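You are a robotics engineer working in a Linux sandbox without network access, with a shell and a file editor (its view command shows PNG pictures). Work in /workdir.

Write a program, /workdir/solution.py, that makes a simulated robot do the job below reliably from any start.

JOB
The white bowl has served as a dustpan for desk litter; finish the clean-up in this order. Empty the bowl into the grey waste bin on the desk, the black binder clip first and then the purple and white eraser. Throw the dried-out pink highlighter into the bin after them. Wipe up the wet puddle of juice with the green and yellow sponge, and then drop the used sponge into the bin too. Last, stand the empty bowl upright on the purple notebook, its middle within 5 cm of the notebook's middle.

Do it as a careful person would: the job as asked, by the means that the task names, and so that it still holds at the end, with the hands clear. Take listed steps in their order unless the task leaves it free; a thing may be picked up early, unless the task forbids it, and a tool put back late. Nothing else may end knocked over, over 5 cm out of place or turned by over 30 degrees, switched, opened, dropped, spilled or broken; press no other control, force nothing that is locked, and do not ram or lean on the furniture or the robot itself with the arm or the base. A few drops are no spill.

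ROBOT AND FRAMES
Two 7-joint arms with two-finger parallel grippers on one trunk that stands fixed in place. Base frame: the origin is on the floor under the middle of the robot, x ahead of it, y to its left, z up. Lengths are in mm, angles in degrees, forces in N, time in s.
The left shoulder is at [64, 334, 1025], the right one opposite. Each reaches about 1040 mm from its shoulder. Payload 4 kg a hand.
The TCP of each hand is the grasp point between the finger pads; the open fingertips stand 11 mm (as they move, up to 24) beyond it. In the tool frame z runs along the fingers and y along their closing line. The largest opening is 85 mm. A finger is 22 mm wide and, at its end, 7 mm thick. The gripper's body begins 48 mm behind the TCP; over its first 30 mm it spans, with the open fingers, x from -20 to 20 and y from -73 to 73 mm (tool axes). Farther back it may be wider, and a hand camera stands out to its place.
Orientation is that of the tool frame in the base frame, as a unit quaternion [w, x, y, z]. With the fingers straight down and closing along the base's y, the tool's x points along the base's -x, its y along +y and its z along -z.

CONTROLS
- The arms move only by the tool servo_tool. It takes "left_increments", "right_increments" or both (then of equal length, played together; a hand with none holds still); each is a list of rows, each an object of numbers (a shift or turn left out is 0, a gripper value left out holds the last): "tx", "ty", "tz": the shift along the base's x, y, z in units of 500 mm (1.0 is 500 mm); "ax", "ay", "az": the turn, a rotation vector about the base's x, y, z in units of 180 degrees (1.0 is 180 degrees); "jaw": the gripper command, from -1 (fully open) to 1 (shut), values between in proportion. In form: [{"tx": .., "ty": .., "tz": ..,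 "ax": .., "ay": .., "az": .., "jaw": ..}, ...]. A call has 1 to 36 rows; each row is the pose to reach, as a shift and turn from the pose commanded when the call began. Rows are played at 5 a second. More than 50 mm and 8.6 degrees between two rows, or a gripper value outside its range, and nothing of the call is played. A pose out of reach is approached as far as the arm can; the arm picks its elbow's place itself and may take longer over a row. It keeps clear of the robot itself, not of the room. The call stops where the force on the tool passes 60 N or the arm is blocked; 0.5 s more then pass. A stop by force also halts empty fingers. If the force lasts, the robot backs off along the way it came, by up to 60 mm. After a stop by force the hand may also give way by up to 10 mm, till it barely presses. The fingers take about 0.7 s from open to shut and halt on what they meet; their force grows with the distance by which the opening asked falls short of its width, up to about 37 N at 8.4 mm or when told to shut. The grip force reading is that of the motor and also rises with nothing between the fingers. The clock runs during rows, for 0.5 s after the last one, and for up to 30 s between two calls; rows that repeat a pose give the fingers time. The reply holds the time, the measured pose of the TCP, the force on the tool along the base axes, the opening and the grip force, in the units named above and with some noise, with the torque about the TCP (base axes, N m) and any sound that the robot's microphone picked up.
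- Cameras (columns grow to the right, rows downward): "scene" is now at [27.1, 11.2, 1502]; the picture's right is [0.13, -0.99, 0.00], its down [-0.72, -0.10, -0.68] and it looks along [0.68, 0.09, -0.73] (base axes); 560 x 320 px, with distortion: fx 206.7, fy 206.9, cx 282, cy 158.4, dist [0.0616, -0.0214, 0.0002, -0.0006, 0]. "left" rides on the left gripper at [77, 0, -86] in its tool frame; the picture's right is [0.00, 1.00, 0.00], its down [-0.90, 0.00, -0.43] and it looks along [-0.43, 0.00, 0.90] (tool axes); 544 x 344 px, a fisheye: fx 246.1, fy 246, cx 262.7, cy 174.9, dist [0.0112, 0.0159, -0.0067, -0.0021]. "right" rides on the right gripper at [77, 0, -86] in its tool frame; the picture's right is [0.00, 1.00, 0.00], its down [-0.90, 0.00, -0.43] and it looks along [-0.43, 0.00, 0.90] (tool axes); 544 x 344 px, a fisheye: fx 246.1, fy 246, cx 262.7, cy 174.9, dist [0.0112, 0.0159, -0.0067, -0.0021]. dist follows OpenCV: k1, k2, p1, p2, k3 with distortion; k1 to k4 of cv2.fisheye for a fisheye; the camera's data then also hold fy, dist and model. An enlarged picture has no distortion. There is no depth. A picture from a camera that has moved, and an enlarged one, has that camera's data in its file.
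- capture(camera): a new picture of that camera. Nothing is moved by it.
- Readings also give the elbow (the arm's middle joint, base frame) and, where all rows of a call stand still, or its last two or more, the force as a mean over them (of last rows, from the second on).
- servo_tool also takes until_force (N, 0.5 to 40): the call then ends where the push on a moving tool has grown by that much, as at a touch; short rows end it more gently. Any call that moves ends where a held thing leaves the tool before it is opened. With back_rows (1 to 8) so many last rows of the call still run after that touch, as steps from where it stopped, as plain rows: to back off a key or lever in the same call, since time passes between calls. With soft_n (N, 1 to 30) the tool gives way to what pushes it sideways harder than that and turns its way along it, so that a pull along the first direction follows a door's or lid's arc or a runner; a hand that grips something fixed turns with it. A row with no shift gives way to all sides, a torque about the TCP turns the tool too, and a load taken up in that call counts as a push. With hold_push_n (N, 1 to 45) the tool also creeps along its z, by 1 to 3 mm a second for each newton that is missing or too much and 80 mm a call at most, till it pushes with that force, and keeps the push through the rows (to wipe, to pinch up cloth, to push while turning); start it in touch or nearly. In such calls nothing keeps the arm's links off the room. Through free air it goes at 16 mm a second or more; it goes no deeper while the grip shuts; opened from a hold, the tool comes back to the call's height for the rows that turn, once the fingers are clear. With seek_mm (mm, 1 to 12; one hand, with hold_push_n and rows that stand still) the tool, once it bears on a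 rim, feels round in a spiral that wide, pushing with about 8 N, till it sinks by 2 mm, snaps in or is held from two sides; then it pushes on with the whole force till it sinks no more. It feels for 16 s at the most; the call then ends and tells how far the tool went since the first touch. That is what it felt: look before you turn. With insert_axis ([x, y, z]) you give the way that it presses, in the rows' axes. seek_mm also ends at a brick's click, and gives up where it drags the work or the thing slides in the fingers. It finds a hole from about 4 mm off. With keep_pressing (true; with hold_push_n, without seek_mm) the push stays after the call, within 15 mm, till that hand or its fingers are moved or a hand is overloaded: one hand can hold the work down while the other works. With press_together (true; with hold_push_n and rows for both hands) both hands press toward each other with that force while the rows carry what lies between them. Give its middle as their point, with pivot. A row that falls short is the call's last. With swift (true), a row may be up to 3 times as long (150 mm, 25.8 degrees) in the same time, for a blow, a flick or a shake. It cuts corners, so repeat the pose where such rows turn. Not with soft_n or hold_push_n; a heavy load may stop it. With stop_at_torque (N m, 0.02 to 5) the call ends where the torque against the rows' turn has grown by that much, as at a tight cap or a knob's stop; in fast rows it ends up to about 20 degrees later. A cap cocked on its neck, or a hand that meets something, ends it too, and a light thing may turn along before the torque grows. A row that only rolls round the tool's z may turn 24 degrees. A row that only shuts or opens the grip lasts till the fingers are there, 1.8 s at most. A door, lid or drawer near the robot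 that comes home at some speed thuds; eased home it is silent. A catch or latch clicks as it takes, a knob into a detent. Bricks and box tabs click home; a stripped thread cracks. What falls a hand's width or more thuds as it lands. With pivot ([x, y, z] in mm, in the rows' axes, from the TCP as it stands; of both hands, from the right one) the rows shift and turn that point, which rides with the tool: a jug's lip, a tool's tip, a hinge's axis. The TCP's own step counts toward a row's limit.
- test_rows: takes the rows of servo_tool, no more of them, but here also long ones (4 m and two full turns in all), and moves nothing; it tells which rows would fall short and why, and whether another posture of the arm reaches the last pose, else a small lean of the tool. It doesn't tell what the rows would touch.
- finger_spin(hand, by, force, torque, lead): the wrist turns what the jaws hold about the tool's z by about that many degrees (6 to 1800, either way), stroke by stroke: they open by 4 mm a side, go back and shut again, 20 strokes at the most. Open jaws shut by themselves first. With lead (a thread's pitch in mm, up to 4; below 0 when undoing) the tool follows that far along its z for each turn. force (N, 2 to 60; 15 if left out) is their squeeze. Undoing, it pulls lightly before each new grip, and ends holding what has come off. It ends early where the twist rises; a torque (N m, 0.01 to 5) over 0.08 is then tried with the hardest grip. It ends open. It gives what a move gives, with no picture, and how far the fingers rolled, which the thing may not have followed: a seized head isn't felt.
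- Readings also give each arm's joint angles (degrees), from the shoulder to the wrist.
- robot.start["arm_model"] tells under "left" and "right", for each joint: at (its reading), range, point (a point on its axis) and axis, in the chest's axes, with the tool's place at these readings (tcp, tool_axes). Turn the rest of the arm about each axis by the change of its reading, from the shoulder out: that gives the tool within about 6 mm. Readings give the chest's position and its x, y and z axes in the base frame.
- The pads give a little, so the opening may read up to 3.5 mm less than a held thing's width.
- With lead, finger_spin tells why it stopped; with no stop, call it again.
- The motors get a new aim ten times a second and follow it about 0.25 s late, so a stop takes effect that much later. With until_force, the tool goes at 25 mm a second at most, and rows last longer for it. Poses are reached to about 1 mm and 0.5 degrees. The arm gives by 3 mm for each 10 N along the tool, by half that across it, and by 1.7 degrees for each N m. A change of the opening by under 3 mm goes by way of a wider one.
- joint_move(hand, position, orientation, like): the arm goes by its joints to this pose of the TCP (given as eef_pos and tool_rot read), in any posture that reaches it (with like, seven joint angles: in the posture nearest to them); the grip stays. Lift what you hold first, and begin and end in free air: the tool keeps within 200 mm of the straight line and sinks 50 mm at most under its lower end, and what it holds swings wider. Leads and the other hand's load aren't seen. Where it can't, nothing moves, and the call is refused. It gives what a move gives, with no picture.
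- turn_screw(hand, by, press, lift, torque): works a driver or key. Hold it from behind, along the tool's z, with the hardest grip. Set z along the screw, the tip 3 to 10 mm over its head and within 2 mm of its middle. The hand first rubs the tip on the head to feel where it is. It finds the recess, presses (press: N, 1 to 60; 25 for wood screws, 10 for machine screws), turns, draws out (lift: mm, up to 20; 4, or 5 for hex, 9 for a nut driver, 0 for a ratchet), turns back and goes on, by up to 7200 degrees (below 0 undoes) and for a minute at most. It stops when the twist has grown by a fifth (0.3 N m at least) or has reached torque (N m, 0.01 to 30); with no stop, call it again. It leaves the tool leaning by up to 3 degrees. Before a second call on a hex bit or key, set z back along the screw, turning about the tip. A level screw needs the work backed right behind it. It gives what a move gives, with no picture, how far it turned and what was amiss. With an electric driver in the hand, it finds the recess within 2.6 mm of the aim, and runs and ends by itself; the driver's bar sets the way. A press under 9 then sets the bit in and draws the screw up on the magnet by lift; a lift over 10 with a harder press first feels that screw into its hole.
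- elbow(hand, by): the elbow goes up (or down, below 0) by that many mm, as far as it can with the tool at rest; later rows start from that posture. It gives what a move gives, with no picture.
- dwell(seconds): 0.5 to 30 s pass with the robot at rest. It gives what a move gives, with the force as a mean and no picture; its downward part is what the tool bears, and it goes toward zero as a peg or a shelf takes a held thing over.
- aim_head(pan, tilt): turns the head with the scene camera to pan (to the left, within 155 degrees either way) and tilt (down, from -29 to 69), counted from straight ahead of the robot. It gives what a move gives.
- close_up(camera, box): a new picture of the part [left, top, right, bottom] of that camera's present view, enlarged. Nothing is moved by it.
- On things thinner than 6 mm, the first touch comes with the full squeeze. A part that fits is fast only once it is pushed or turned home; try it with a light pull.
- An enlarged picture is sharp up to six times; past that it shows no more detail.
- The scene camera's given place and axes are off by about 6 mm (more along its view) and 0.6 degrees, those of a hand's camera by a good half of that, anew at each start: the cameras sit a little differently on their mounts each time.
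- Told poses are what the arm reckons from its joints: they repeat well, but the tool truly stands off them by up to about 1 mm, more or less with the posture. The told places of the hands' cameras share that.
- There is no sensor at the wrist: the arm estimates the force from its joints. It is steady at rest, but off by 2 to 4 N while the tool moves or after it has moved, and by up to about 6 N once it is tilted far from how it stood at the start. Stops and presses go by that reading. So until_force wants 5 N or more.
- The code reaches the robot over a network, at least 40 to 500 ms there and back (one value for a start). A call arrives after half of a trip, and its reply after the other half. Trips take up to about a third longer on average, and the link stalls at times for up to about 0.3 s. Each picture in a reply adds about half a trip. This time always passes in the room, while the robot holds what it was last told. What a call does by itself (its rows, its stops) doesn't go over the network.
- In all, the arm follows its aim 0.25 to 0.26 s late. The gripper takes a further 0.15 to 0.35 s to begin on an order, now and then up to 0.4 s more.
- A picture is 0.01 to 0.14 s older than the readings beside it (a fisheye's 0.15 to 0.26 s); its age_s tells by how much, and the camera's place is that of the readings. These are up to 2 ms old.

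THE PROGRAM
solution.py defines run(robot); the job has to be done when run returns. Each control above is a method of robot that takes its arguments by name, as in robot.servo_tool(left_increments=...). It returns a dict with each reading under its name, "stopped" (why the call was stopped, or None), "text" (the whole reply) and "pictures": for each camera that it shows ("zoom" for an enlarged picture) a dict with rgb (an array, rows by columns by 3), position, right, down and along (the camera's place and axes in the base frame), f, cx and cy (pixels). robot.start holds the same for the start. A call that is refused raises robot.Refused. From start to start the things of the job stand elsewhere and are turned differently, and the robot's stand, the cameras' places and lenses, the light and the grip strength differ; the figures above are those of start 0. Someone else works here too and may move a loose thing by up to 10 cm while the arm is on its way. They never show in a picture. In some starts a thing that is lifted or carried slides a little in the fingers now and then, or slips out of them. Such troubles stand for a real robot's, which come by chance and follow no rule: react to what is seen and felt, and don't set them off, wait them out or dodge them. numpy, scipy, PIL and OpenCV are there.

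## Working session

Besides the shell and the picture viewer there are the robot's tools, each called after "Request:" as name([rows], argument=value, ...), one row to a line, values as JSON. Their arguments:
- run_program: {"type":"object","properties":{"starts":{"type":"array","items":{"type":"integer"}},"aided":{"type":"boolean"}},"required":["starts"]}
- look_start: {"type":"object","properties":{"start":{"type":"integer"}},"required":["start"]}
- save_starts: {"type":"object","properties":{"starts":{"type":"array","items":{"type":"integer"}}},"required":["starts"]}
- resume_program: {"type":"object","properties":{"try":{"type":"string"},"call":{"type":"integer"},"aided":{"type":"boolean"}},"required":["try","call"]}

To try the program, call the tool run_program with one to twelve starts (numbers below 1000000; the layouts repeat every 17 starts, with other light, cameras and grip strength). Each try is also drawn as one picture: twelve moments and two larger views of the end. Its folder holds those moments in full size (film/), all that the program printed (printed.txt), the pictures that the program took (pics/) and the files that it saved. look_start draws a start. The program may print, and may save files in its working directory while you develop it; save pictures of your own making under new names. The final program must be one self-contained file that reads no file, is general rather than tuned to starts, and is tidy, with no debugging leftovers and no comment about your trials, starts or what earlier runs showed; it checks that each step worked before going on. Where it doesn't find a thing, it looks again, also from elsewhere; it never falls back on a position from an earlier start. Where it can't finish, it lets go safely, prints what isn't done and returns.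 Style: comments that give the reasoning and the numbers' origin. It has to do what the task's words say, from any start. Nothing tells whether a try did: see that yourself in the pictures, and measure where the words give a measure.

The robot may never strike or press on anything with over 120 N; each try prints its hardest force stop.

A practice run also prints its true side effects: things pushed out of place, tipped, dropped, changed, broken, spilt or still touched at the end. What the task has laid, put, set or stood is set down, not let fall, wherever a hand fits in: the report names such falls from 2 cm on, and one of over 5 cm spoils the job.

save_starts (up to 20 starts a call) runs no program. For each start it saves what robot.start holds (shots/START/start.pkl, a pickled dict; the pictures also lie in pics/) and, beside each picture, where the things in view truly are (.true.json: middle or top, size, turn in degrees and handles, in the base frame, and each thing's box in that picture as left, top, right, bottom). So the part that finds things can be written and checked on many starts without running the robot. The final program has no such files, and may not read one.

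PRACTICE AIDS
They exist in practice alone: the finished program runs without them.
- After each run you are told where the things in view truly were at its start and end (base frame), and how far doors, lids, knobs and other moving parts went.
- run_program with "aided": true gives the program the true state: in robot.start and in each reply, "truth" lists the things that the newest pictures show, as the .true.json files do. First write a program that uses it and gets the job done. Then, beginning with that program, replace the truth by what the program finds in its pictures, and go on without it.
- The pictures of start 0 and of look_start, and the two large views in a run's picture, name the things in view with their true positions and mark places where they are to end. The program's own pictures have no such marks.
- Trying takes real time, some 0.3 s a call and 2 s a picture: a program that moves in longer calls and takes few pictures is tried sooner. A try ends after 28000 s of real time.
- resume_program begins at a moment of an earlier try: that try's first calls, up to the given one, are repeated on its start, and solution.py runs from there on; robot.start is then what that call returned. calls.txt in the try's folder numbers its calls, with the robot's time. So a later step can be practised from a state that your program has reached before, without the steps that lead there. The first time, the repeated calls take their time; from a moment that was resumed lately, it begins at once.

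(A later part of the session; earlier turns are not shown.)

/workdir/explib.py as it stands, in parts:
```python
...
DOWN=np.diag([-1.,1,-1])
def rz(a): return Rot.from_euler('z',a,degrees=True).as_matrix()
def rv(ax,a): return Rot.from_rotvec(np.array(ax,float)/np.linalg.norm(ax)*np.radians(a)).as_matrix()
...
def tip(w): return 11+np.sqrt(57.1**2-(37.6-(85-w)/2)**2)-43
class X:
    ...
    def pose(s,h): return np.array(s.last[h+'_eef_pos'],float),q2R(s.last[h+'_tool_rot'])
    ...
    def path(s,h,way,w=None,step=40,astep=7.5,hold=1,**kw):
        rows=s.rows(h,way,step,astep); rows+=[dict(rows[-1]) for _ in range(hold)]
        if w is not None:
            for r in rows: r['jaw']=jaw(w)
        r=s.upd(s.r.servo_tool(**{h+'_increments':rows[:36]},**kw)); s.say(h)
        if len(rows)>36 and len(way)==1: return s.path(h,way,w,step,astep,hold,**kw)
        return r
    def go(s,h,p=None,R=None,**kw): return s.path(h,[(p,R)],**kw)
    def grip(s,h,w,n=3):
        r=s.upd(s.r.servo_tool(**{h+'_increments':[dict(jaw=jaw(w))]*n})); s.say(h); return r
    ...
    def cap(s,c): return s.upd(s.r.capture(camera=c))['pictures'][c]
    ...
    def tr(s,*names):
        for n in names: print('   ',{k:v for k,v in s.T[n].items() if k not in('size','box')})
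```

Request:
run_program(starts=[0,2,7,10], aided=true)

```text
start 0: the program ran to its end; ended at 21 s after 17 calls; force stops 0; side effects: binder clip is still touched; sponge was laid on the spill, not wiped over it; picture: runs/005_start0/film.png
truly, at the start (base frame, mm): binder clip middle [494.0, -123.0, 766.0], turned -102.0 degrees; waste bin middle [525.0, 100.0, 885.0], turned -90.0 degrees; eraser middle [506.0, -130.0, 770.0], turned -103.0 degrees; highlighter middle [640.0, -130.0, 758.0], turned -90.0 degrees; sponge middle [476.0, -508.0, 766.0]; cereal bowl middle [494.0, -128.0, 784.0], turned 168.0 degrees; notebook middle [550.0, 412.0, 756.0], turned 160.0 degrees
truly, at the end (base frame, mm): binder clip middle [494.0, -124.0, 847.0], turned -102.0 degrees; waste bin middle [525.0, 100.0, 885.0], turned -90.0 degrees; eraser middle [505.0, -131.0, 850.0], turned -102.0 degrees; highlighter middle [640.0, -130.0, 758.0], turned -90.0 degrees; sponge middle [476.0, -508.0, 766.0]; cereal bowl middle [494.0, -128.0, 784.0], turned 168.0 degrees; notebook middle [550.0, 412.0, 756.0], turned 160.0 degrees; velvet record brush middle [710.0, -130.0, 763.0], turned -80.0 degrees; tape rewind key middle [705.0, 64.0, 793.0], slid to -0.0 (shut 0.0, open 2.0); tape play key middle [705.0, 96.0, 793.0], slid to -0.0 (shut 0.0, open 2.0); tape recorder lid middle [787.0, 80.0, 807.0], turned to -0.0 degrees (shut 0.0, open 100.0); marker pen middle [830.0, -55.0, 759.0], turned -5.0 degrees; tape recorder middle [810.0, 80.0, 778.0], turned -90.0 degrees; top desk drawers desk drawer middle [581.0, 30.0, 504.0], slid to 0.0 (shut 0.0, open 385.0); platter middle [828.0, -350.0, 807.0], turned to -0.0 degrees (shut 0.0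, open 360.0); record player start key middle [720.0, -485.0, 802.0], slid to -0.0 (shut 0.0, open 2.0)
truly, parts that move: tape recorder lid turns from 0 (shut) to 100 (open) degrees: -0 at the start, -0 to -0 on the way, -0 at the end; top desk drawers desk drawer slides from 0 (shut) to 385 (open) mm: 0 at the start, 0 to 0 on the way, 0 at the end; platter turns from 0 (shut) to 360 (open) degrees: -0 at the start, -0 to -0 on the way, -0 at the end; record player start key slides from 0 (shut) to 2 (open) mm: -0 at the start, -0 to -0 on the way, -0 at the end; tape rewind key slides from 0 (shut) to 2 (open) mm: -0 at the start, -0 to -0 on the way, -0 at the end; tape play key slides from 0 (shut) to 2 (open) mm: -0 at the start, -0 to -0 on the way, -0 at the end
.0, -90.0]"]
    {'name': 'binder clip', 'centre': [494.0, -123.0, 766.0], 'yaw': -102.0, 'tilt': 0, 'foot_top_z': [758.0, 775.0]}
    {'name': 'eraser', 'centre': [505.0, -130.0, 770.0], 'yaw': -103.0, 'tilt': 4, 'foot_top_z': [763.0, 777.0]}
    {'name': 'cereal bowl', 'centre': [494.0, -128.0, 784.0], 'yaw': 168.0, 'tilt': 0, 'foot_top_z': [750.0, 818.0]}
14.5 right [481.5, -120.4, 798.3] F [0.2, 0.2, -0.6] w 31.9 36.8 q [39.1, 40.3, 19.7, 101.3, -19.5, 41.3, 159.0] None ["right joints allow a turn about the tool's z of: [360.0, -90.0]"]
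    {'name': 'binder clip', 'centre': [495.0, -123.0, 776.0], 'yaw': -102.0, 'tilt': 0, 'foot_top_z': [768.0, 785.0]}
    {'name': 'eraser', 'centre': [506.0, -130.0, 779.0], 'yaw': -102.0, 'tilt': 7, 'foot_top_z': [772.0, 787.0]}
    {'name': 'cereal bowl', 'centre': [494.0, -128.0, 784.0], 'yaw': 168.0, 'tilt': 0, 'foot_top_z': [750.0, 818.0]}
16.6 right [480.7, -120.1, 813.5] F [-0.1, -1.0, -1.0] w 31.9 36.7 q [39.5, 38.7, 20.1, 100.8, -18.4, 43.3, 158.0] None ["right joints allow a turn about the tool's z of: [360.0, -90.0]"]
    {'name': 'binder clip', 'centre': [494.0, -123.0, 792.0], 'yaw': -102.0, 'tilt': 0, 'foot_top_z': [783.0, 800.0]}
    {'name': 'eraser', 'centre': [505.0, -130.0, 795.0], 'yaw': -102.0, 'tilt': 7, 'foot_top_z': [788.0, 802.0]}
    {'name': 'cereal bowl', 'centre': [494.0, -128.0, 784.0], 'yaw': 168.0, 'tilt': 0, 'foot_top_z': [750.0, 818.0]}
18.9 right [480.6, -120.4, 838.2] F [0.1, -1.1, -1.0] w 31.9 37.1 q [39.9, 36.2, 20.6, 99.7, -16.8, 46.8, 156.7] None ["right joints allow a turn about the tool's z of: [360.0, -90.0]"]
    {'name': 'binder clip', 'centre': [494.0, -123.0, 816.0], 'yaw': -102.0, 'tilt': 0, 'foot_top_z': [808.0, 825.0]}
    {'name': 'eraser', 'centre': [505.0, -130.0, 819.0], 'yaw': -102.0, 'tilt': 7, 'foot_top_z': [812.0, 827.0]}
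    {'name': 'cereal bowl', 'centre': [494.0, -128.0, 784.0], 'yaw': 168.0, 'tilt': 0, 'foot_top_z': [750.0, 818.0]}
21.0 right [480.6, -120.5, 869.1] F [-0.3, -1.2, -0.9] w 31.9 37.3 q [40.2, 33.3, 21.1, 97.9, -14.9, 51.2, 155.1] None ["right joints allow a turn about the tool's z of: [360.0, -90.0]"]
    {'name': 'binder clip', 'centre': [494.0, -124.0, 847.0], 'yaw': -102.0, 'tilt': 0, 'foot_top_z': [839.0, 855.0]}
    {'name': 'eraser', 'centre': [505.0, -131.0, 850.0], 'yaw': -102.0, 'tilt': 7, 'foot_top_z': [843.0, 857.0]}
    {'name': 'cereal bowl', 'centre': [494.0, -128.0, 784.0], 'yaw': 168.0, 'tilt': 0, 'foot_top_z': [750.0, 818.0]}

start 2: the program ran to its end; ended at 21 s after 17 calls; force stops 0; side effects: binder clip is still touched; sponge was laid on the spill, not wiped over it; picture: runs/005_start2/film.png
truly, at the start (base frame, mm): binder clip middle [462.0, -244.0, 766.0], turned 90.0 degrees; waste bin middle [525.0, 50.0, 885.0], turned -90.0 degrees; eraser middle [450.0, -239.0, 770.0], turned 89.0 degrees; highlighter middle [606.0, -138.0, 758.0], turned 34.0 degrees; sponge middle [608.0, -564.0, 766.0]; cereal bowl middle [462.0, -239.0, 784.0], turned 0.0 degrees; notebook middle [517.0, 408.0, 756.0], turned -128.0 degrees
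truly, at the end (base frame, mm): binder clip middle [462.0, -243.0, 847.0], turned 90.0 degrees; waste bin middle [525.0, 50.0, 885.0], turned -90.0 degrees; eraser middle [450.0, -239.0, 850.0], turned 89.0 degrees; highlighter middle [606.0, -138.0, 758.0], turned 34.0 degrees; sponge middle [608.0, -564.0, 766.0]; cereal bowl middle [463.0, -239.0, 784.0], turned 0.0 degrees; notebook middle [517.0, 408.0, 756.0], turned -128.0 degrees; velvet record brush middle [710.0, -180.0, 763.0], turned -80.0 degrees; record player start key middle [720.0, -535.0, 802.0], slid to -0.0 (shut 0.0, open 2.0); platter middle [828.0, -400.0, 807.0], turned to -0.0 degrees (shut 0.0, open 360.0); record player middle [820.0, -440.0, 804.0], turned -90.0 degrees; record player volume knob middle [720.0, -572.0, 808.0], turned to -140.0 degrees (shut -140.0, open 140.0); top desk drawers desk drawer middle [581.0, -20.0, 504.0], slid to 0.0 (shut 0.0, open 385.0); tape recorder middle [810.0, 30.0, 778.0], turned -90.0 degrees
truly, parts that move: tape stop key slides from 0 (shut) to 2 (open) mm: -0 at the start, -0 to -0 on the way, -0 at the end; record player start key slides from 0 (shut) to 2 (open) mm: -0 at the start, -0 to -0 on the way, -0 at the end; platter turns from 0 (shut) to 360 (open) degrees: -0 at the start, -0 to -0 on the way, -0 at the end; record player volume knob turns from -140 (shut) to 140 (open) degrees: -140 at the start, -140 to -140 on the way, -140 at the end; tape recorder lid turns from 0 (shut) to 100 (open) degrees: -0 at the start, -0 to -0 on the way, -0 at the end; top desk drawers desk drawer slides from 0 (shut) to 385 (open) mm: 0 at the start, 0 to 0 on the way, 0 at the end
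out the tool's z of: [230.0, -250.0]"]
    {'name': 'binder clip', 'centre': [462.0, -243.0, 766.0], 'yaw': 90.0, 'tilt': 0, 'foot_top_z': [758.0, 775.0]}
    {'name': 'eraser', 'centre': [450.0, -239.0, 770.0], 'yaw': 89.0, 'tilt': 5, 'foot_top_z': [763.0, 777.0]}
    {'name': 'cereal bowl', 'centre': [462.0, -239.0, 784.0], 'yaw': 0.0, 'tilt': 0, 'foot_top_z': [750.0, 818.0]}
15.8 right [484.1, -243.6, 795.3] F [-1.3, -0.4, -2.1] w 32.0 33.6 q [54.6, 61.5, 76.9, 109.8, -66.2, 69.8, 47.9] None ["right joints allow a turn about the tool's z of: [230.0, -240.0]"]
    {'name': 'binder clip', 'centre': [470.0, -243.0, 774.0], 'yaw': 90.0, 'tilt': 0, 'foot_top_z': [765.0, 782.0]}
    {'name': 'eraser', 'centre': [458.0, -239.0, 777.0], 'yaw': 89.0, 'tilt': 7, 'foot_top_z': [770.0, 784.0]}
    {'name': 'cereal bowl', 'centre': [463.0, -239.0, 784.0], 'yaw': 0.0, 'tilt': 0, 'foot_top_z': [750.0, 818.0]}
17.3 right [494.3, -243.5, 805.6] F [-2.1, 0.5, -0.4] w 32.0 33.6 q [53.9, 60.9, 77.3, 107.4, -64.8, 71.1, 46.2] None ["right joints allow a turn about the tool's z of: [230.0, -240.0]"]
    {'name': 'binder clip', 'centre': [481.0, -243.0, 784.0], 'yaw': 90.0, 'tilt': 0, 'foot_top_z': [776.0, 793.0]}
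    {'name': 'eraser', 'centre': [469.0, -239.0, 787.0], 'yaw': 89.0, 'tilt': 7, 'foot_top_z': [780.0, 794.0]}
    {'name': 'cereal bowl', 'centre': [463.0, -239.0, 784.0], 'yaw': 0.0, 'tilt': 0, 'foot_top_z': [750.0, 818.0]}
18.9 right [503.9, -242.9, 822.9] F [-1.1, -1.8, -0.5] w 32.0 33.7 q [53.8, 60.2, 78.9, 104.8, -63.1, 73.5, 44.4] None ["right joints allow a turn about the tool's z of: [230.0, -240.0]"]
    {'name': 'binder clip', 'centre': [490.0, -242.0, 801.0], 'yaw': 91.0, 'tilt': 0, 'foot_top_z': [793.0, 810.0]}
    {'name': 'eraser', 'centre': [478.0, -239.0, 805.0], 'yaw': 89.0, 'tilt': 7, 'foot_top_z': [797.0, 812.0]}
    {'name': 'cereal bowl', 'centre': [463.0, -239.0, 784.0], 'yaw': 0.0, 'tilt': 0, 'foot_top_z': [750.0, 818.0]}
21.0 right [476.0, -243.2, 868.5] F [-0.4, -0.5, -1.3] w 32.0 34.1 q [58.2, 54.7, 84.2, 107.5, -57.4, 75.6, 43.5] None ["right joints allow a turn about the tool's z of: [230.0, -250.0]"]
    {'name': 'binder clip', 'centre': [462.0, -243.0, 847.0], 'yaw': 90.0, 'tilt': 0, 'foot_top_z': [838.0, 855.0]}
    {'name': 'eraser', 'centre': [450.0, -239.0, 850.0], 'yaw': 89.0, 'tilt': 7, 'foot_top_z': [843.0, 857.0]}
    {'name': 'cereal bowl', 'centre': [463.0, -239.0, 784.0], 'yaw': 0.0, 'tilt': 0, 'foot_top_z': [750.0, 818.0]}

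start 7: the program ran to its end; ended at 19 s after 17 calls; force stops 0; side effects: binder clip is still touched; sponge was laid on the spill, not wiped over it; picture: runs/005_start7/film.png
truly, at the start (base frame, mm): binder clip middle [506.0, -141.0, 766.0], turned 59.0 degrees; waste bin middle [525.0, 100.0, 885.0], turned -90.0 degrees; eraser middle [498.0, -130.0, 770.0], turned 58.0 degrees; highlighter middle [640.0, -130.0, 758.0], turned -90.0 degrees; sponge middle [611.0, -496.0, 766.0]; cereal bowl middle [508.0, -136.0, 784.0], turned -31.0 degrees; notebook middle [564.0, 368.0, 756.0], turned 5.0 degrees
truly, at the end (base frame, mm): binder clip middle [505.0, -141.0, 845.0], turned 59.0 degrees; waste bin middle [522.0, 121.0, 885.0], turned -87.0 degrees; eraser middle [508.0, -135.0, 764.0], turned 65.0 degrees; highlighter middle [640.0, -130.0, 758.0], turned -90.0 degrees; sponge middle [611.0, -496.0, 766.0]; cereal bowl middle [508.0, -136.0, 784.0], turned -31.0 degrees; notebook middle [564.0, 368.0, 756.0], turned 5.0 degrees; velvet record brush middle [710.0, -130.0, 763.0], turned -80.0 degrees; tape stop key middle [705.0, 32.0, 793.0], slid to -0.0 (shut 0.0, open 2.0); tape rewind key middle [705.0, 64.0, 793.0], slid to -0.0 (shut 0.0, open 2.0); tape play key middle [705.0, 96.0, 793.0], slid to -0.0 (shut 0.0, open 2.0); tape record key middle [705.0, 128.0, 793.0], slid to -0.0 (shut 0.0, open 2.0); marker pen middle [830.0, -55.0, 759.0], turned -5.0 degrees; tape recorder lid middle [787.0, 80.0, 807.0], turned to -0.0 degrees (shut 0.0, open 100.0); platter middle [828.0, -350.0, 807.0], turned to -0.0 degrees (shut 0.0, open 360.0); tape recorder middle [810.0, 80.0, 778.0], turned -90.0 degrees
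truly, parts that move: tape recorder lid turns from 0 (shut) to 100 (open) degrees: -0 at the start, -0 to -0 on the way, -0 at the end; platter turns from 0 (shut) to 360 (open) degrees: -0 at the start, -0 to -0 on the way, -0 at the end; record player start key slides from 0 (shut) to 2 (open) mm: -0 at the start, -0 to -0 on the way, -0 at the end; top desk drawers desk drawer slides from 0 (shut) to 385 (open) mm: 0 at the start, 0 to 0 on the way, 0 at the end; record player volume knob turns from -140 (shut) to 140 (open) degrees: -140 at the start, -140 to -140 on the way, -140 at the end; tape stop key slides from 0 (shut) to 2 (open) mm: -0 at the start, -0 to -0 on the way, -0 at the end; tape rewind key slides from 0 (shut) to 2 (open) mm: -0 at the start, -0 to -0 on the way, -0 at the end; tape play key slides from 0 (shut) to 2 (open) mm: -0 at the start, -0 to -0 on the way, -0 at the end
e tool's z of: [360.0, -100.0]"]
    {'name': 'binder clip', 'centre': [506.0, -141.0, 766.0], 'yaw': 59.0, 'tilt': 0, 'foot_top_z': [758.0, 775.0]}
    {'name': 'eraser', 'centre': [498.0, -130.0, 770.0], 'yaw': 58.0, 'tilt': 4, 'foot_top_z': [763.0, 777.0]}
    {'name': 'cereal bowl', 'centre': [508.0, -136.0, 784.0], 'yaw': -31.0, 'tilt': 0, 'foot_top_z': [750.0, 818.0]}
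13.1 right [518.0, -148.0, 797.8] F [-0.8, 0.2, -1.8] w 32.0 33.2 q [33.0, 42.2, 18.0, 96.6, -17.4, 43.6, 142.3] None ["right joints allow a turn about the tool's z of: [360.0, -100.0]"]
    {'name': 'binder clip', 'centre': [506.0, -141.0, 776.0], 'yaw': 59.0, 'tilt': 0, 'foot_top_z': [768.0, 785.0]}
    {'name': 'eraser', 'centre': [499.0, -130.0, 779.0], 'yaw': 58.0, 'tilt': 7, 'foot_top_z': [772.0, 787.0]}
    {'name': 'cereal bowl', 'centre': [508.0, -136.0, 784.0], 'yaw': -31.0, 'tilt': 0, 'foot_top_z': [750.0, 818.0]}
15.2 right [517.6, -148.2, 808.1] F [-1.8, -1.6, 0.2] w 32.0 33.0 q [41.2, 52.7, 25.8, 76.7, -9.2, 70.1, 131.2] None ["right joints allow a turn about the tool's z of: [340.0, -90.0]"]
    {'name': 'binder clip', 'centre': [502.0, -147.0, 788.0], 'yaw': 59.0, 'tilt': 20, 'foot_top_z': [774.0, 801.0]}
    {'name': 'eraser', 'centre': [500.0, -127.0, 782.0], 'yaw': 61.0, 'tilt': 37, 'foot_top_z': [758.0, 806.0]}
    {'name': 'cereal bowl', 'centre': [508.0, -136.0, 784.0], 'yaw': -31.0, 'tilt': 0, 'foot_top_z': [750.0, 818.0]}
16.9 right [517.3, -148.0, 818.5] F [-1.3, 0.1, 1.2] w 32.0 32.9 q [42.6, 62.8, 27.4, 59.3, -4.1, 90.6, 127.2] None ["right joints allow a turn about the tool's z of: [330.0, -70.0]"]
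    {'name': 'binder clip', 'centre': [499.0, -152.0, 801.0], 'yaw': 59.0, 'tilt': 35, 'foot_top_z': [785.0, 817.0]}
    {'name': 'eraser', 'centre': [503.0, -125.0, 784.0], 'yaw': 62.0, 'tilt': 44, 'foot_top_z': [758.0, 810.0]}
    {'name': 'cereal bowl', 'centre': [508.0, -136.0, 784.0], 'yaw': -31.0, 'tilt': 0, 'foot_top_z': [750.0, 818.0]}
18.9 right [517.3, -148.4, 868.7] F [-1.8, 1.3, -0.7] w 32.0 33.2 q [35.2, 35.6, 21.4, 93.6, -15.4, 53.0, 140.8] None ["right joints allow a turn about the tool's z of: [360.0, -100.0]"]
    {'name': 'binder clip', 'centre': [505.0, -141.0, 845.0], 'yaw': 59.0, 'tilt': 2, 'foot_top_z': [836.0, 855.0]}
    {'name': 'eraser', 'centre': [508.0, -135.0, 764.0], 'yaw': 65.0, 'tilt': 0, 'foot_top_z': [758.0, 770.0]}
    {'name': 'cereal bowl', 'centre': [508.0, -136.0, 784.0], 'yaw': -31.0, 'tilt': 0, 'foot_top_z': [750.0, 818.0]}

start 10: the program ran to its end; ended at 24 s after 17 calls; force stops 0; side effects: binder clip is still touched; sponge was laid on the spill, not wiped over it; picture: runs/005_start10/film.png
truly, at the start (base frame, mm): binder clip middle [543.0, -155.0, 766.0], turned -81.0 degrees; waste bin middle [525.0, 126.0, 885.0], turned -95.0 degrees; eraser middle [556.0, -158.0, 770.0], turned -82.0 degrees; highlighter middle [690.0, -130.0, 758.0], turned -90.0 degrees; sponge middle [528.0, -465.0, 766.0]; cereal bowl middle [544.0, -160.0, 784.0], turned -171.0 degrees; notebook middle [574.0, 396.0, 756.0], turned 73.0 degrees
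truly, at the end (base frame, mm): binder clip middle [542.0, -155.0, 845.0], turned -81.0 degrees; waste bin middle [525.0, 126.0, 885.0], turned -95.0 degrees; eraser middle [544.0, -160.0, 764.0], turned -78.0 degrees; highlighter middle [690.0, -130.0, 758.0], turned -90.0 degrees; sponge middle [528.0, -465.0, 766.0]; cereal bowl middle [544.0, -160.0, 784.0], turned -171.0 degrees; notebook middle [574.0, 396.0, 756.0], turned 73.0 degrees; velvet record brush middle [760.0, -130.0, 763.0], turned -80.0 degrees; marker pen middle [880.0, -55.0, 759.0], turned -5.0 degrees; tape recorder lid middle [837.0, 80.0, 807.0], turned to -0.0 degrees (shut 0.0, open 100.0); platter middle [878.0, -350.0, 807.0], turned to -0.0 degrees (shut 0.0, open 360.0); record player start key middle [770.0, -485.0, 802.0], slid to -0.0 (shut 0.0, open 2.0); tape recorder middle [860.0, 80.0, 778.0], turned -90.0 degrees; top desk drawers desk drawer middle [631.0, 30.0, 504.0], slid to 0.0 (shut 0.0, open 385.0); record player middle [870.0, -390.0, 804.0], turned -90.0 degrees; record player volume knob middle [770.0, -522.0, 808.0], turned to -140.0 degrees (shut -140.0, open 140.0)
truly, parts that move: tape stop key slides from 0 (shut) to 2 (open) mm: -0 at the start, -0 to -0 on the way, -0 at the end; tape recorder lid turns from 0 (shut) to 100 (open) degrees: -0 at the start, -0 to -0 on the way, -0 at the end; platter turns from 0 (shut) to 360 (open) degrees: -0 at the start, -0 to -0 on the way, -0 at the end; record player start key slides from 0 (shut) to 2 (open) mm: -0 at the start, -0 to -0 on the way, -0 at the end; top desk drawers desk drawer slides from 0 (shut) to 385 (open) mm: 0 at the start, 0 to 0 on the way, 0 at the end; record player volume knob turns from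 -140 (shut) to 140 (open) degrees: -140 at the start, -140 to -140 on the way, -140 at the end
220.0, -230.0]"]
    {'name': 'binder clip', 'centre': [543.0, -155.0, 766.0], 'yaw': -81.0, 'tilt': 0, 'foot_top_z': [758.0, 775.0]}
    {'name': 'eraser', 'centre': [556.0, -158.0, 770.0], 'yaw': -82.0, 'tilt': 4, 'foot_top_z': [763.0, 777.0]}
    {'name': 'cereal bowl', 'centre': [544.0, -160.0, 784.0], 'yaw': -171.0, 'tilt': 0, 'foot_top_z': [750.0, 818.0]}
16.3 right [533.7, -156.9, 798.1] F [0.8, -1.0, 0.2] w 32.1 30.8 q [51.0, 74.4, 80.5, 76.5, -64.3, 97.2, 32.7] None ["right joints allow a turn about the tool's z of: [210.0, -220.0]"]
    {'name': 'binder clip', 'centre': [541.0, -156.0, 774.0], 'yaw': -81.0, 'tilt': 15, 'foot_top_z': [759.0, 789.0]}
    {'name': 'eraser', 'centre': [555.0, -159.0, 774.0], 'yaw': -82.0, 'tilt': 22, 'foot_top_z': [764.0, 784.0]}
    {'name': 'cereal bowl', 'centre': [544.0, -160.0, 784.0], 'yaw': -171.0, 'tilt': 0, 'foot_top_z': [750.0, 818.0]}
18.2 right [540.1, -155.2, 807.8] F [-0.1, -1.1, 2.0] w 32.1 30.6 q [39.0, 76.4, 70.5, 52.6, -57.2, 111.6, 20.5] None ["right joints allow a turn about the tool's z of: [190.0, -170.0]"]
    {'name': 'binder clip', 'centre': [541.0, -155.0, 783.0], 'yaw': -81.0, 'tilt': 30, 'foot_top_z': [763.0, 804.0]}
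    {'name': 'eraser', 'centre': [561.0, -158.0, 775.0], 'yaw': -82.0, 'tilt': 36, 'foot_top_z': [763.0, 786.0]}
    {'name': 'cereal bowl', 'centre': [544.0, -160.0, 784.0], 'yaw': -171.0, 'tilt': 0, 'foot_top_z': [750.0, 818.0]}
20.2 right [545.1, -153.6, 814.7] F [1.2, 0.7, 2.8] w 32.1 30.8 q [19.5, 76.4, 13.2, 27.3, -16.2, 117.5, -4.7] None ["right joints allow a turn about the tool's z of: [170.0, -190.0]"]
    {'name': 'binder clip', 'centre': [541.0, -155.0, 791.0], 'yaw': -81.0, 'tilt': 41, 'foot_top_z': [767.0, 814.0]}
    {'name': 'eraser', 'centre': [563.0, -158.0, 774.0], 'yaw': -82.0, 'tilt': 61, 'foot_top_z': [762.0, 787.0]}
    {'name': 'cereal bowl', 'centre': [544.0, -160.0, 784.0], 'yaw': -171.0, 'tilt': 0, 'foot_top_z': [750.0, 818.0]}
23.3 right [529.0, -157.3, 866.4] F [1.6, -1.1, 0.0] w 32.1 31.1 q [30.3, 36.5, 16.5, 91.2, -12.3, 54.0, -0.8] None ["right joints allow a turn about the tool's z of: [210.0, -230.0]"]
    {'name': 'binder clip', 'centre': [542.0, -155.0, 845.0], 'yaw': -81.0, 'tilt': 0, 'foot_top_z': [837.0, 854.0]}
    {'name': 'eraser', 'centre': [544.0, -160.0, 764.0], 'yaw': -78.0, 'tilt': 0, 'foot_top_z': [758.0, 770.0]}
    {'name': 'cereal bowl', 'centre': [544.0, -160.0, 784.0], 'yaw': -171.0, 'tilt': 0, 'foot_top_z': [750.0, 818.0]}
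```

```bash
cd /workdir; ls runs
```

```text
002_start0
003_start0
004_start0
005_start0
005_start10
005_start2
005_start7
```

```bash
cd /workdir; cat > vis0.py <<'E'
import numpy as np, cv2, pickle
def project(pic,P):
    d=np.asarray(P,float)-pic['position']
    x,y,z=d@pic['right'],d@pic['down'],d@pic['along']
    k=pic.get('dist'); 
    if pic.get('model')=='fisheye':
        r=np.hypot(x,y)+1e-9; t=np.arctan2(r,z); t2=t*t
        s=t*(1+t2*(k[0]+t2*(k[1]+t2*(k[2]+t2*k[3]))))/r; ok=t<1.08
        a,b=x*s,y*s
    else:
        ok=z>1; z=np.maximum(z,1); a,b=x/z,y/z
        if k is not None:
            r2=a*a+b*b; ok=ok&(r2<3); s=1+r2*(k[0]+r2*(k[1]+r2*k[4]))
            a,b=a*s+2*k[2]*a*b+k[3]*(r2+2*a*a),b*s+k[2]*(r2+2*b*b)+2*k[3]*a*b
    u,v=pic['f']*a+pic['cx'],pic.get('fy',pic['f'])*b+pic['cy']
    h,w=pic['rgb'].shape[:2]
    return u,v,ok&(u>=0)&(v>=0)&(u<=w-1)&(v<=h-1)
def ortho(pic,z,box,res):
    X,Y=np.meshgrid(np.arange(box[0],box[1],res),np.arange(box[2],box[3],res),indexing='ij')
    u,v,ok=project(pic,np.dstack([X,Y,np.full(X.shape,z)]))
    im=cv2.remap(pic['rgb'],u.astype('f4'),v.astype('f4'),cv2.INTER_LINEAR); im[~ok]=0
    return im,ok
E
cat > t1.py <<'E'
from vis0 import *
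outs=[]
for s in [0,1,4,8,12,13]:
    st=pickle.load(open(f'shots/{s}/start.pkl','rb'))
    im,ok=ortho(st['pictures']['right'],750,(330,830,-720,80),2)
    f=cv2.GaussianBlur(im.astype('f4'),(0,0),1.2)+3
    L=np.log(f); ref=np.median(L[40:150,100:330].reshape(-1,3),0); print(s,np.exp(ref))
    L=L-ref
    a=L[...,0]-L[...,1]; b=L[...,1]-L[...,2]
    g=lambda x,k:cv2.cvtColor(np.clip(128+x*k,0,255).astype('u1'),cv2.COLOR_GRAY2BGR)
    outs.append(np.hstack([im[...,::-1],g(a,600),g(b,400),g(L[...,1],200)]))
cv2.imwrite('view/a.png',np.vstack(outs[:5]))
E
python3 t1.py
```

```text
0 [129.50134  100.30019   69.009476]
1 [161.64938 131.42667  90.78641]
4 [153.3008  124.05245  90.00769]
8 [113.57829  80.99502  50.7085 ]
12 [114.291405  88.16902   58.979862]
13 [156.00404  125.10568   86.245186]
```

View /workdir/view/a.png

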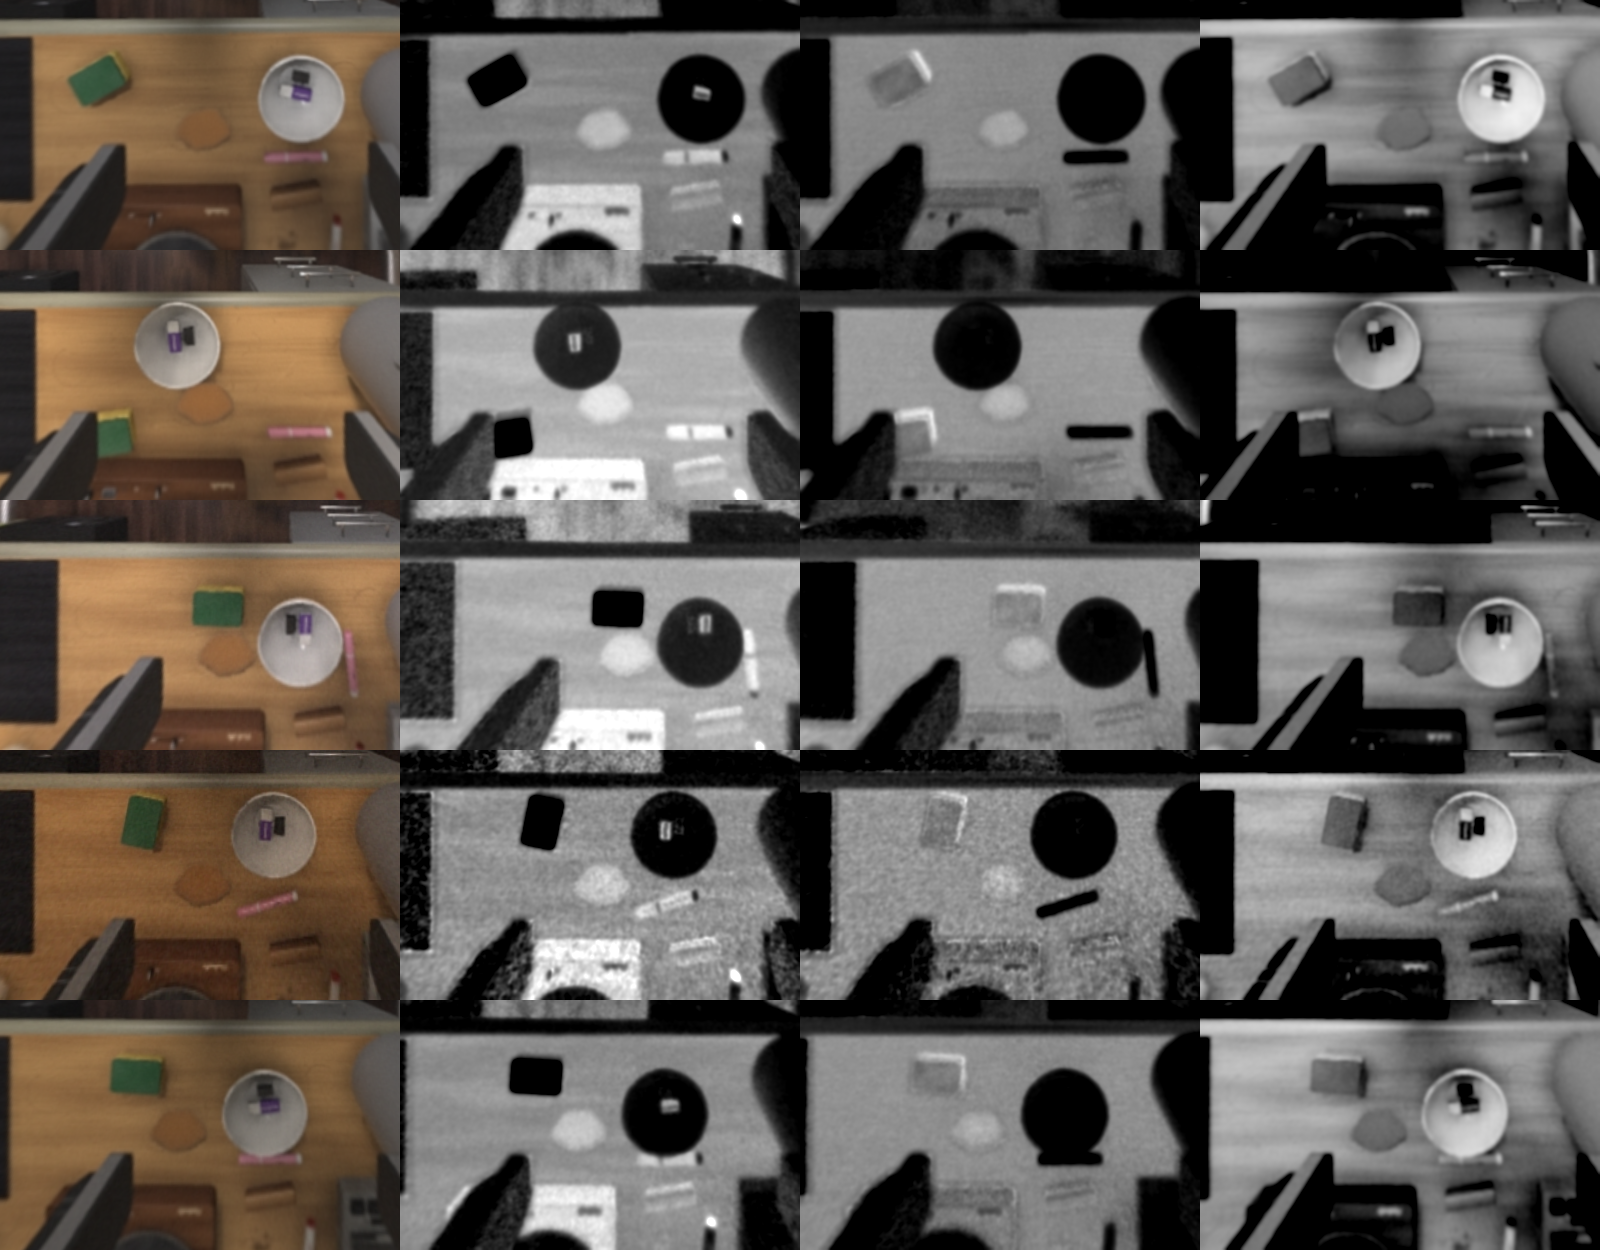

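```bash
cd /workdir; sed -i "s/extra=\[l for l in r\['text'\].split('\\\\n') if not l.startswith(('left_','right_','chest','head','clock'))\]/extra=[l for l in r['text'].split('\\\\n') if not l.startswith(('left_','right_','chest','head','clock','left joints','right joints'))]/" explib.py; cat explib.py > solution.py; cat >> solution.py <<'E'
def run(robot):
    x=X(robot); H='right'
    x.go('left',[330,330,1200],rz(30)@DOWN)
    B=np.array(x.T['waste bin']['centre'])
    h=np.array(x.T['highlighter']['centre'])
    R=rz(-90)@DOWN
    x.go(H,[h[0],h[1]-40,1080],R,w=36)
    x.go(H,[h[0],h[1],850],R)
    x.go(H,[h[0],h[1],753+tip(17)],R,step=10)
    x.grip(H,0,4); x.cap(H); x.tr('highlighter')
    x.go(H,[h[0],h[1]-20,1090],R)
    x.cap(H); x.tr('highlighter')
    x.go(H,[B[0],B[1],1090],R)
    x.go(H,[B[0],B[1],1020],R)
    x.grip(H,50,4)
    x.go(H,[B[0]+40,B[1],1090],R); x.cap(H); x.tr('highlighter')
    s=x.T['sponge']; c=np.array(s['corners']); e=[c[1]-c[0],c[2]-c[1]]; e=max(e,key=lambda v:np.hypot(*v[:2]))
    yaw=np.degrees(np.arctan2(e[1],e[0]))%180-180
    R=rz(yaw)@DOWN; g=np.array(s['centre'])
    x.go(H,[g[0],g[1],1090],R,w=85)
    x.go(H,[g[0],g[1],850],R)
    x.cap(H)
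    x.go(H,[g[0],g[1],762+tip(55)],R,step=10)
    for w in (56,52,48,44): x.grip(H,w,3)
    x.go(H,[g[0],g[1],850],R); x.cap(H); x.tr('sponge')
    P=np.array([590,-313.]); R=rz(-90)@DOWN
    look=lambda:(x.go(H,[P[0],P[1]+40,900],R),x.cap(H),x.tr('sponge'))
    look()
    x.go(H,[P[0]-80,P[1],800],R)
    x.go(H,[P[0]-80,P[1],770],R,step=5,until_force=5,hold=0)
    z=x.pose(H)[0][2]
    x.go(H,[P[0]+50,P[1],z],R,step=12,hold_push_n=5); x.cap(H); x.tr('sponge')
    look()
    x.go(H,[P[0]-60,P[1]+25,800],R)
    x.go(H,[P[0]-60,P[1]+25,770],R,step=5,until_force=5,hold=0)
    z=x.pose(H)[0][2]
    x.path(H,[([P[0]+50,P[1]+25,z],R),([P[0]+50,P[1]-25,z],R),([P[0]-60,P[1]-25,z],R)],step=12,hold_push_n=5); x.cap(H); x.tr('sponge')
    look()
    x.go(H,[P[0],P[1],1100],R)
    x.go(H,[B[0],B[1],1100],R)
    x.go(H,[B[0],B[1],1020],R)
    x.grip(H,85,4)
    x.go(H,[B[0]+40,B[1],1090],R); x.cap(H); x.tr('sponge')
    x.go(H,[400,-400,1150],R)
    H='left'
    b=np.array(x.T['cereal bowl']['centre']); n=np.array(x.T['notebook']['centre'])
    R=rz(90)@rv([1,0,0],-12)@DOWN
    print(R)
    g=b+[-68,0,0]; g[2]=818-24; g=g-R[:,2]*24
    x.go(H,[g[0],g[1],1130],R,w=36)
    x.go(H,g-R[:,2]*70,R)
    x.go(H,g,R,step=10)
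    x.grip(H,0,4); x.cap(H); x.tr('cereal bowl')
    x.go(H,g+[0,0,40],R,step=10,hold=3); x.cap(H); x.tr('cereal bowl')
    x.go(H,[g[0],g[1],1130],R,step=25)
    t=g+[n[0]-b[0],n[1]-b[1],13]
    x.go(H,[t[0],t[1],1130],R,step=25); x.cap(H); x.tr('cereal bowl')
    x.go(H,t+[0,0,20],R,step=25,hold=3); x.cap(H); x.tr('cereal bowl')
    x.go(H,t-[0,0,10],R,step=3,until_force=5,hold=0); x.cap(H); x.tr('cereal bowl')
    x.grip(H,36,4)
    x.go(H,t-R[:,2]*80,R); x.cap(H); x.tr('cereal bowl')
E
```

```text
(no output)
```

Request:
run_program(starts=[0], aided=true)

```text
start 0: the program ran to its end; ended at 116 s after 61 calls; force stops 0; side effects: none; picture: runs/006_start0/film.png
truly, at the start (base frame, mm): binder clip middle [494.0, -123.0, 766.0], turned -102.0 degrees; waste bin middle [525.0, 100.0, 885.0], turned -90.0 degrees; eraser middle [506.0, -130.0, 770.0], turned -103.0 degrees; highlighter middle [640.0, -130.0, 758.0], turned -90.0 degrees; sponge middle [476.0, -508.0, 766.0]; cereal bowl middle [494.0, -128.0, 784.0], turned 168.0 degrees; notebook middle [550.0, 412.0, 756.0], turned 160.0 degrees
truly, at the end (base frame, mm): binder clip middle [549.0, 418.0, 779.0], turned -101.0 degrees; waste bin middle [525.0, 100.0, 885.0], turned -90.0 degrees; eraser middle [557.0, 410.0, 783.0], turned -100.0 degrees; sponge middle [566.0, 91.0, 786.0]; cereal bowl middle [548.0, 412.0, 797.0], turned 169.0 degrees; notebook middle [550.0, 412.0, 756.0], turned 160.0 degrees; cassette middle [710.0, 260.0, 756.0], turned -82.0 degrees; rechargeable battery middle [772.0, 441.0, 757.0], turned -50.0 degrees; rechargeable battery middle [818.0, 460.0, 757.0], turned -80.0 degrees; cassette middle [805.0, 260.0, 756.0],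 turned -91.0 degrees
truly, parts that move: platter turns from 0 (shut) to 360 (open) degrees: -0 at the start, -0 to -0 on the way, -0 at the end; tape recorder lid turns from 0 (shut) to 100 (open) degrees: -0 at the start, -0 to -0 on the way, -0 at the end; record player start key slides from 0 (shut) to 2 (open) mm: -0 at the start, -0 to -0 on the way, -0 at the end; top desk drawers desk drawer slides from 0 (shut) to 385 (open) mm: 0 at the start, 0 to 0 on the way, 0 at the end; tape stop key slides from 0 (shut) to 2 (open) mm: -0 at the start, -0 to -0 on the way, -0 at the end; tape rewind key slides from 0 (shut) to 2 (open) mm: -0 at the start, -0 to -0 on the way, -0 at the end; tape play key slides from 0 (shut) to 2 (open) mm: -0 at the start, -0 to -0 on the way, -0 at the end; tape record key slides from 0 (shut) to 2 (open) mm: -0 at the start, -0 to -0 on the way, -0 at the end
.0, 14.5, 83.3, -0.9, 92.7, 102.9] None []
[[-2.22044605e-16 -9.78147601e-01  2.07911691e-01]
 [-1.00000000e+00  2.17192398e-16 -4.61656692e-17]
 [ 0.00000000e+00 -2.07911691e-01 -9.78147601e-01]]
86.0 left [420.9, -128.0, 1130.2] F [1.4, 0.1, 0.3] w 36.3 0.0 q [57.3, 34.2, 0.8, 44.7, 9.6, 94.3, 34.6] None []
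88.4 left [406.4, -127.4, 885.2] F [1.9, -0.8, 0.9] w 36.3 0.1 q [59.1, 39.5, 1.5, 81.4, 11.6, 53.2, 25.5] None []
90.8 left [420.9, -128.1, 818.3] F [2.0, 0.6, 0.7] w 36.3 0.0 q [58.0, 45.7, 1.8, 83.3, 12.4, 45.1, 24.8] None []
92.9 left [420.8, -128.5, 818.4] F [2.1, 1.2, 3.4] w 9.9 36.0 q [58.0, 45.7, 1.7, 83.2, 12.5, 45.2, 24.9] None []
    {'name': 'cereal bowl', 'centre': [494.0, -128.0, 784.0], 'yaw': 169.0, 'tilt': 0, 'foot_top_z': [750.0, 818.0]}
95.4 left [421.5, -128.0, 857.2] F [1.3, -0.2, -2.1] w 9.9 36.7 q [57.6, 42.6, 1.1, 81.2, 12.3, 50.3, 25.9] None []
    {'name': 'cereal bowl', 'centre': [493.0, -127.0, 815.0], 'yaw': 169.0, 'tilt': 6, 'foot_top_z': [772.0, 858.0]}
98.9 left [419.9, -127.8, 1129.4] F [1.0, 1.1, -2.7] w 9.9 36.7 q [56.7, 34.3, -1.1, 44.8, 10.9, 94.5, 34.0] None []
104.2 left [477.5, 412.1, 1130.3] F [0.8, 0.5, -1.9] w 9.9 37.3 q [5.0, 6.6, 21.1, 85.5, -5.6, 77.1, 106.1] None []
    {'name': 'cereal bowl', 'centre': [549.0, 413.0, 1087.0], 'yaw': 169.0, 'tilt': 7, 'foot_top_z': [1043.0, 1132.0]}
108.3 left [477.0, 411.7, 850.4] F [0.6, -1.0, -1.6] w 9.9 36.8 q [-2.3, 25.0, 14.7, 119.4, -21.7, 26.4, 123.4] None []
    {'name': 'cereal bowl', 'centre': [549.0, 413.0, 808.0], 'yaw': 169.0, 'tilt': 6, 'foot_top_z': [764.0, 852.0]}
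110.9 left [478.5, 412.4, 837.9] F [1.3, -1.7, 3.2] w 4.0 33.8 q [-5.4, 26.1, 11.0, 121.4, -23.9, 21.3, 126.6] stopped in row 7 (left hand): the force on the tool changed by as much as was asked; the commanded pose now lies on the row's line, as far along as the tool got ["stopped in row 7 (left hand): the force on the tool changed by as much as was asked; the commanded pose now lies on the row's line, as far along as the tool got"]
    {'name': 'cereal bowl', 'centre': [550.0, 413.0, 798.0], 'yaw': 169.0, 'tilt': 2, 'foot_top_z': [761.0, 835.0]}
114.5 left [477.1, 412.1, 838.1] F [0.4, -0.3, -0.2] w 36.1 0.1 q [-5.8, 25.8, 10.5, 122.2, -24.2, 20.3, 126.9] None []
115.9 left [460.7, 411.7, 906.7] F [1.4, -0.7, 1.2] w 36.1 0.1 q [-0.7, 17.6, 15.9, 116.0, -11.9, 38.0, 114.2] None []
    {'name': 'cereal bowl', 'centre': [548.0, 412.0, 797.0], 'yaw': 169.0, 'tilt': 0, 'foot_top_z': [763.0, 831.0]}
```

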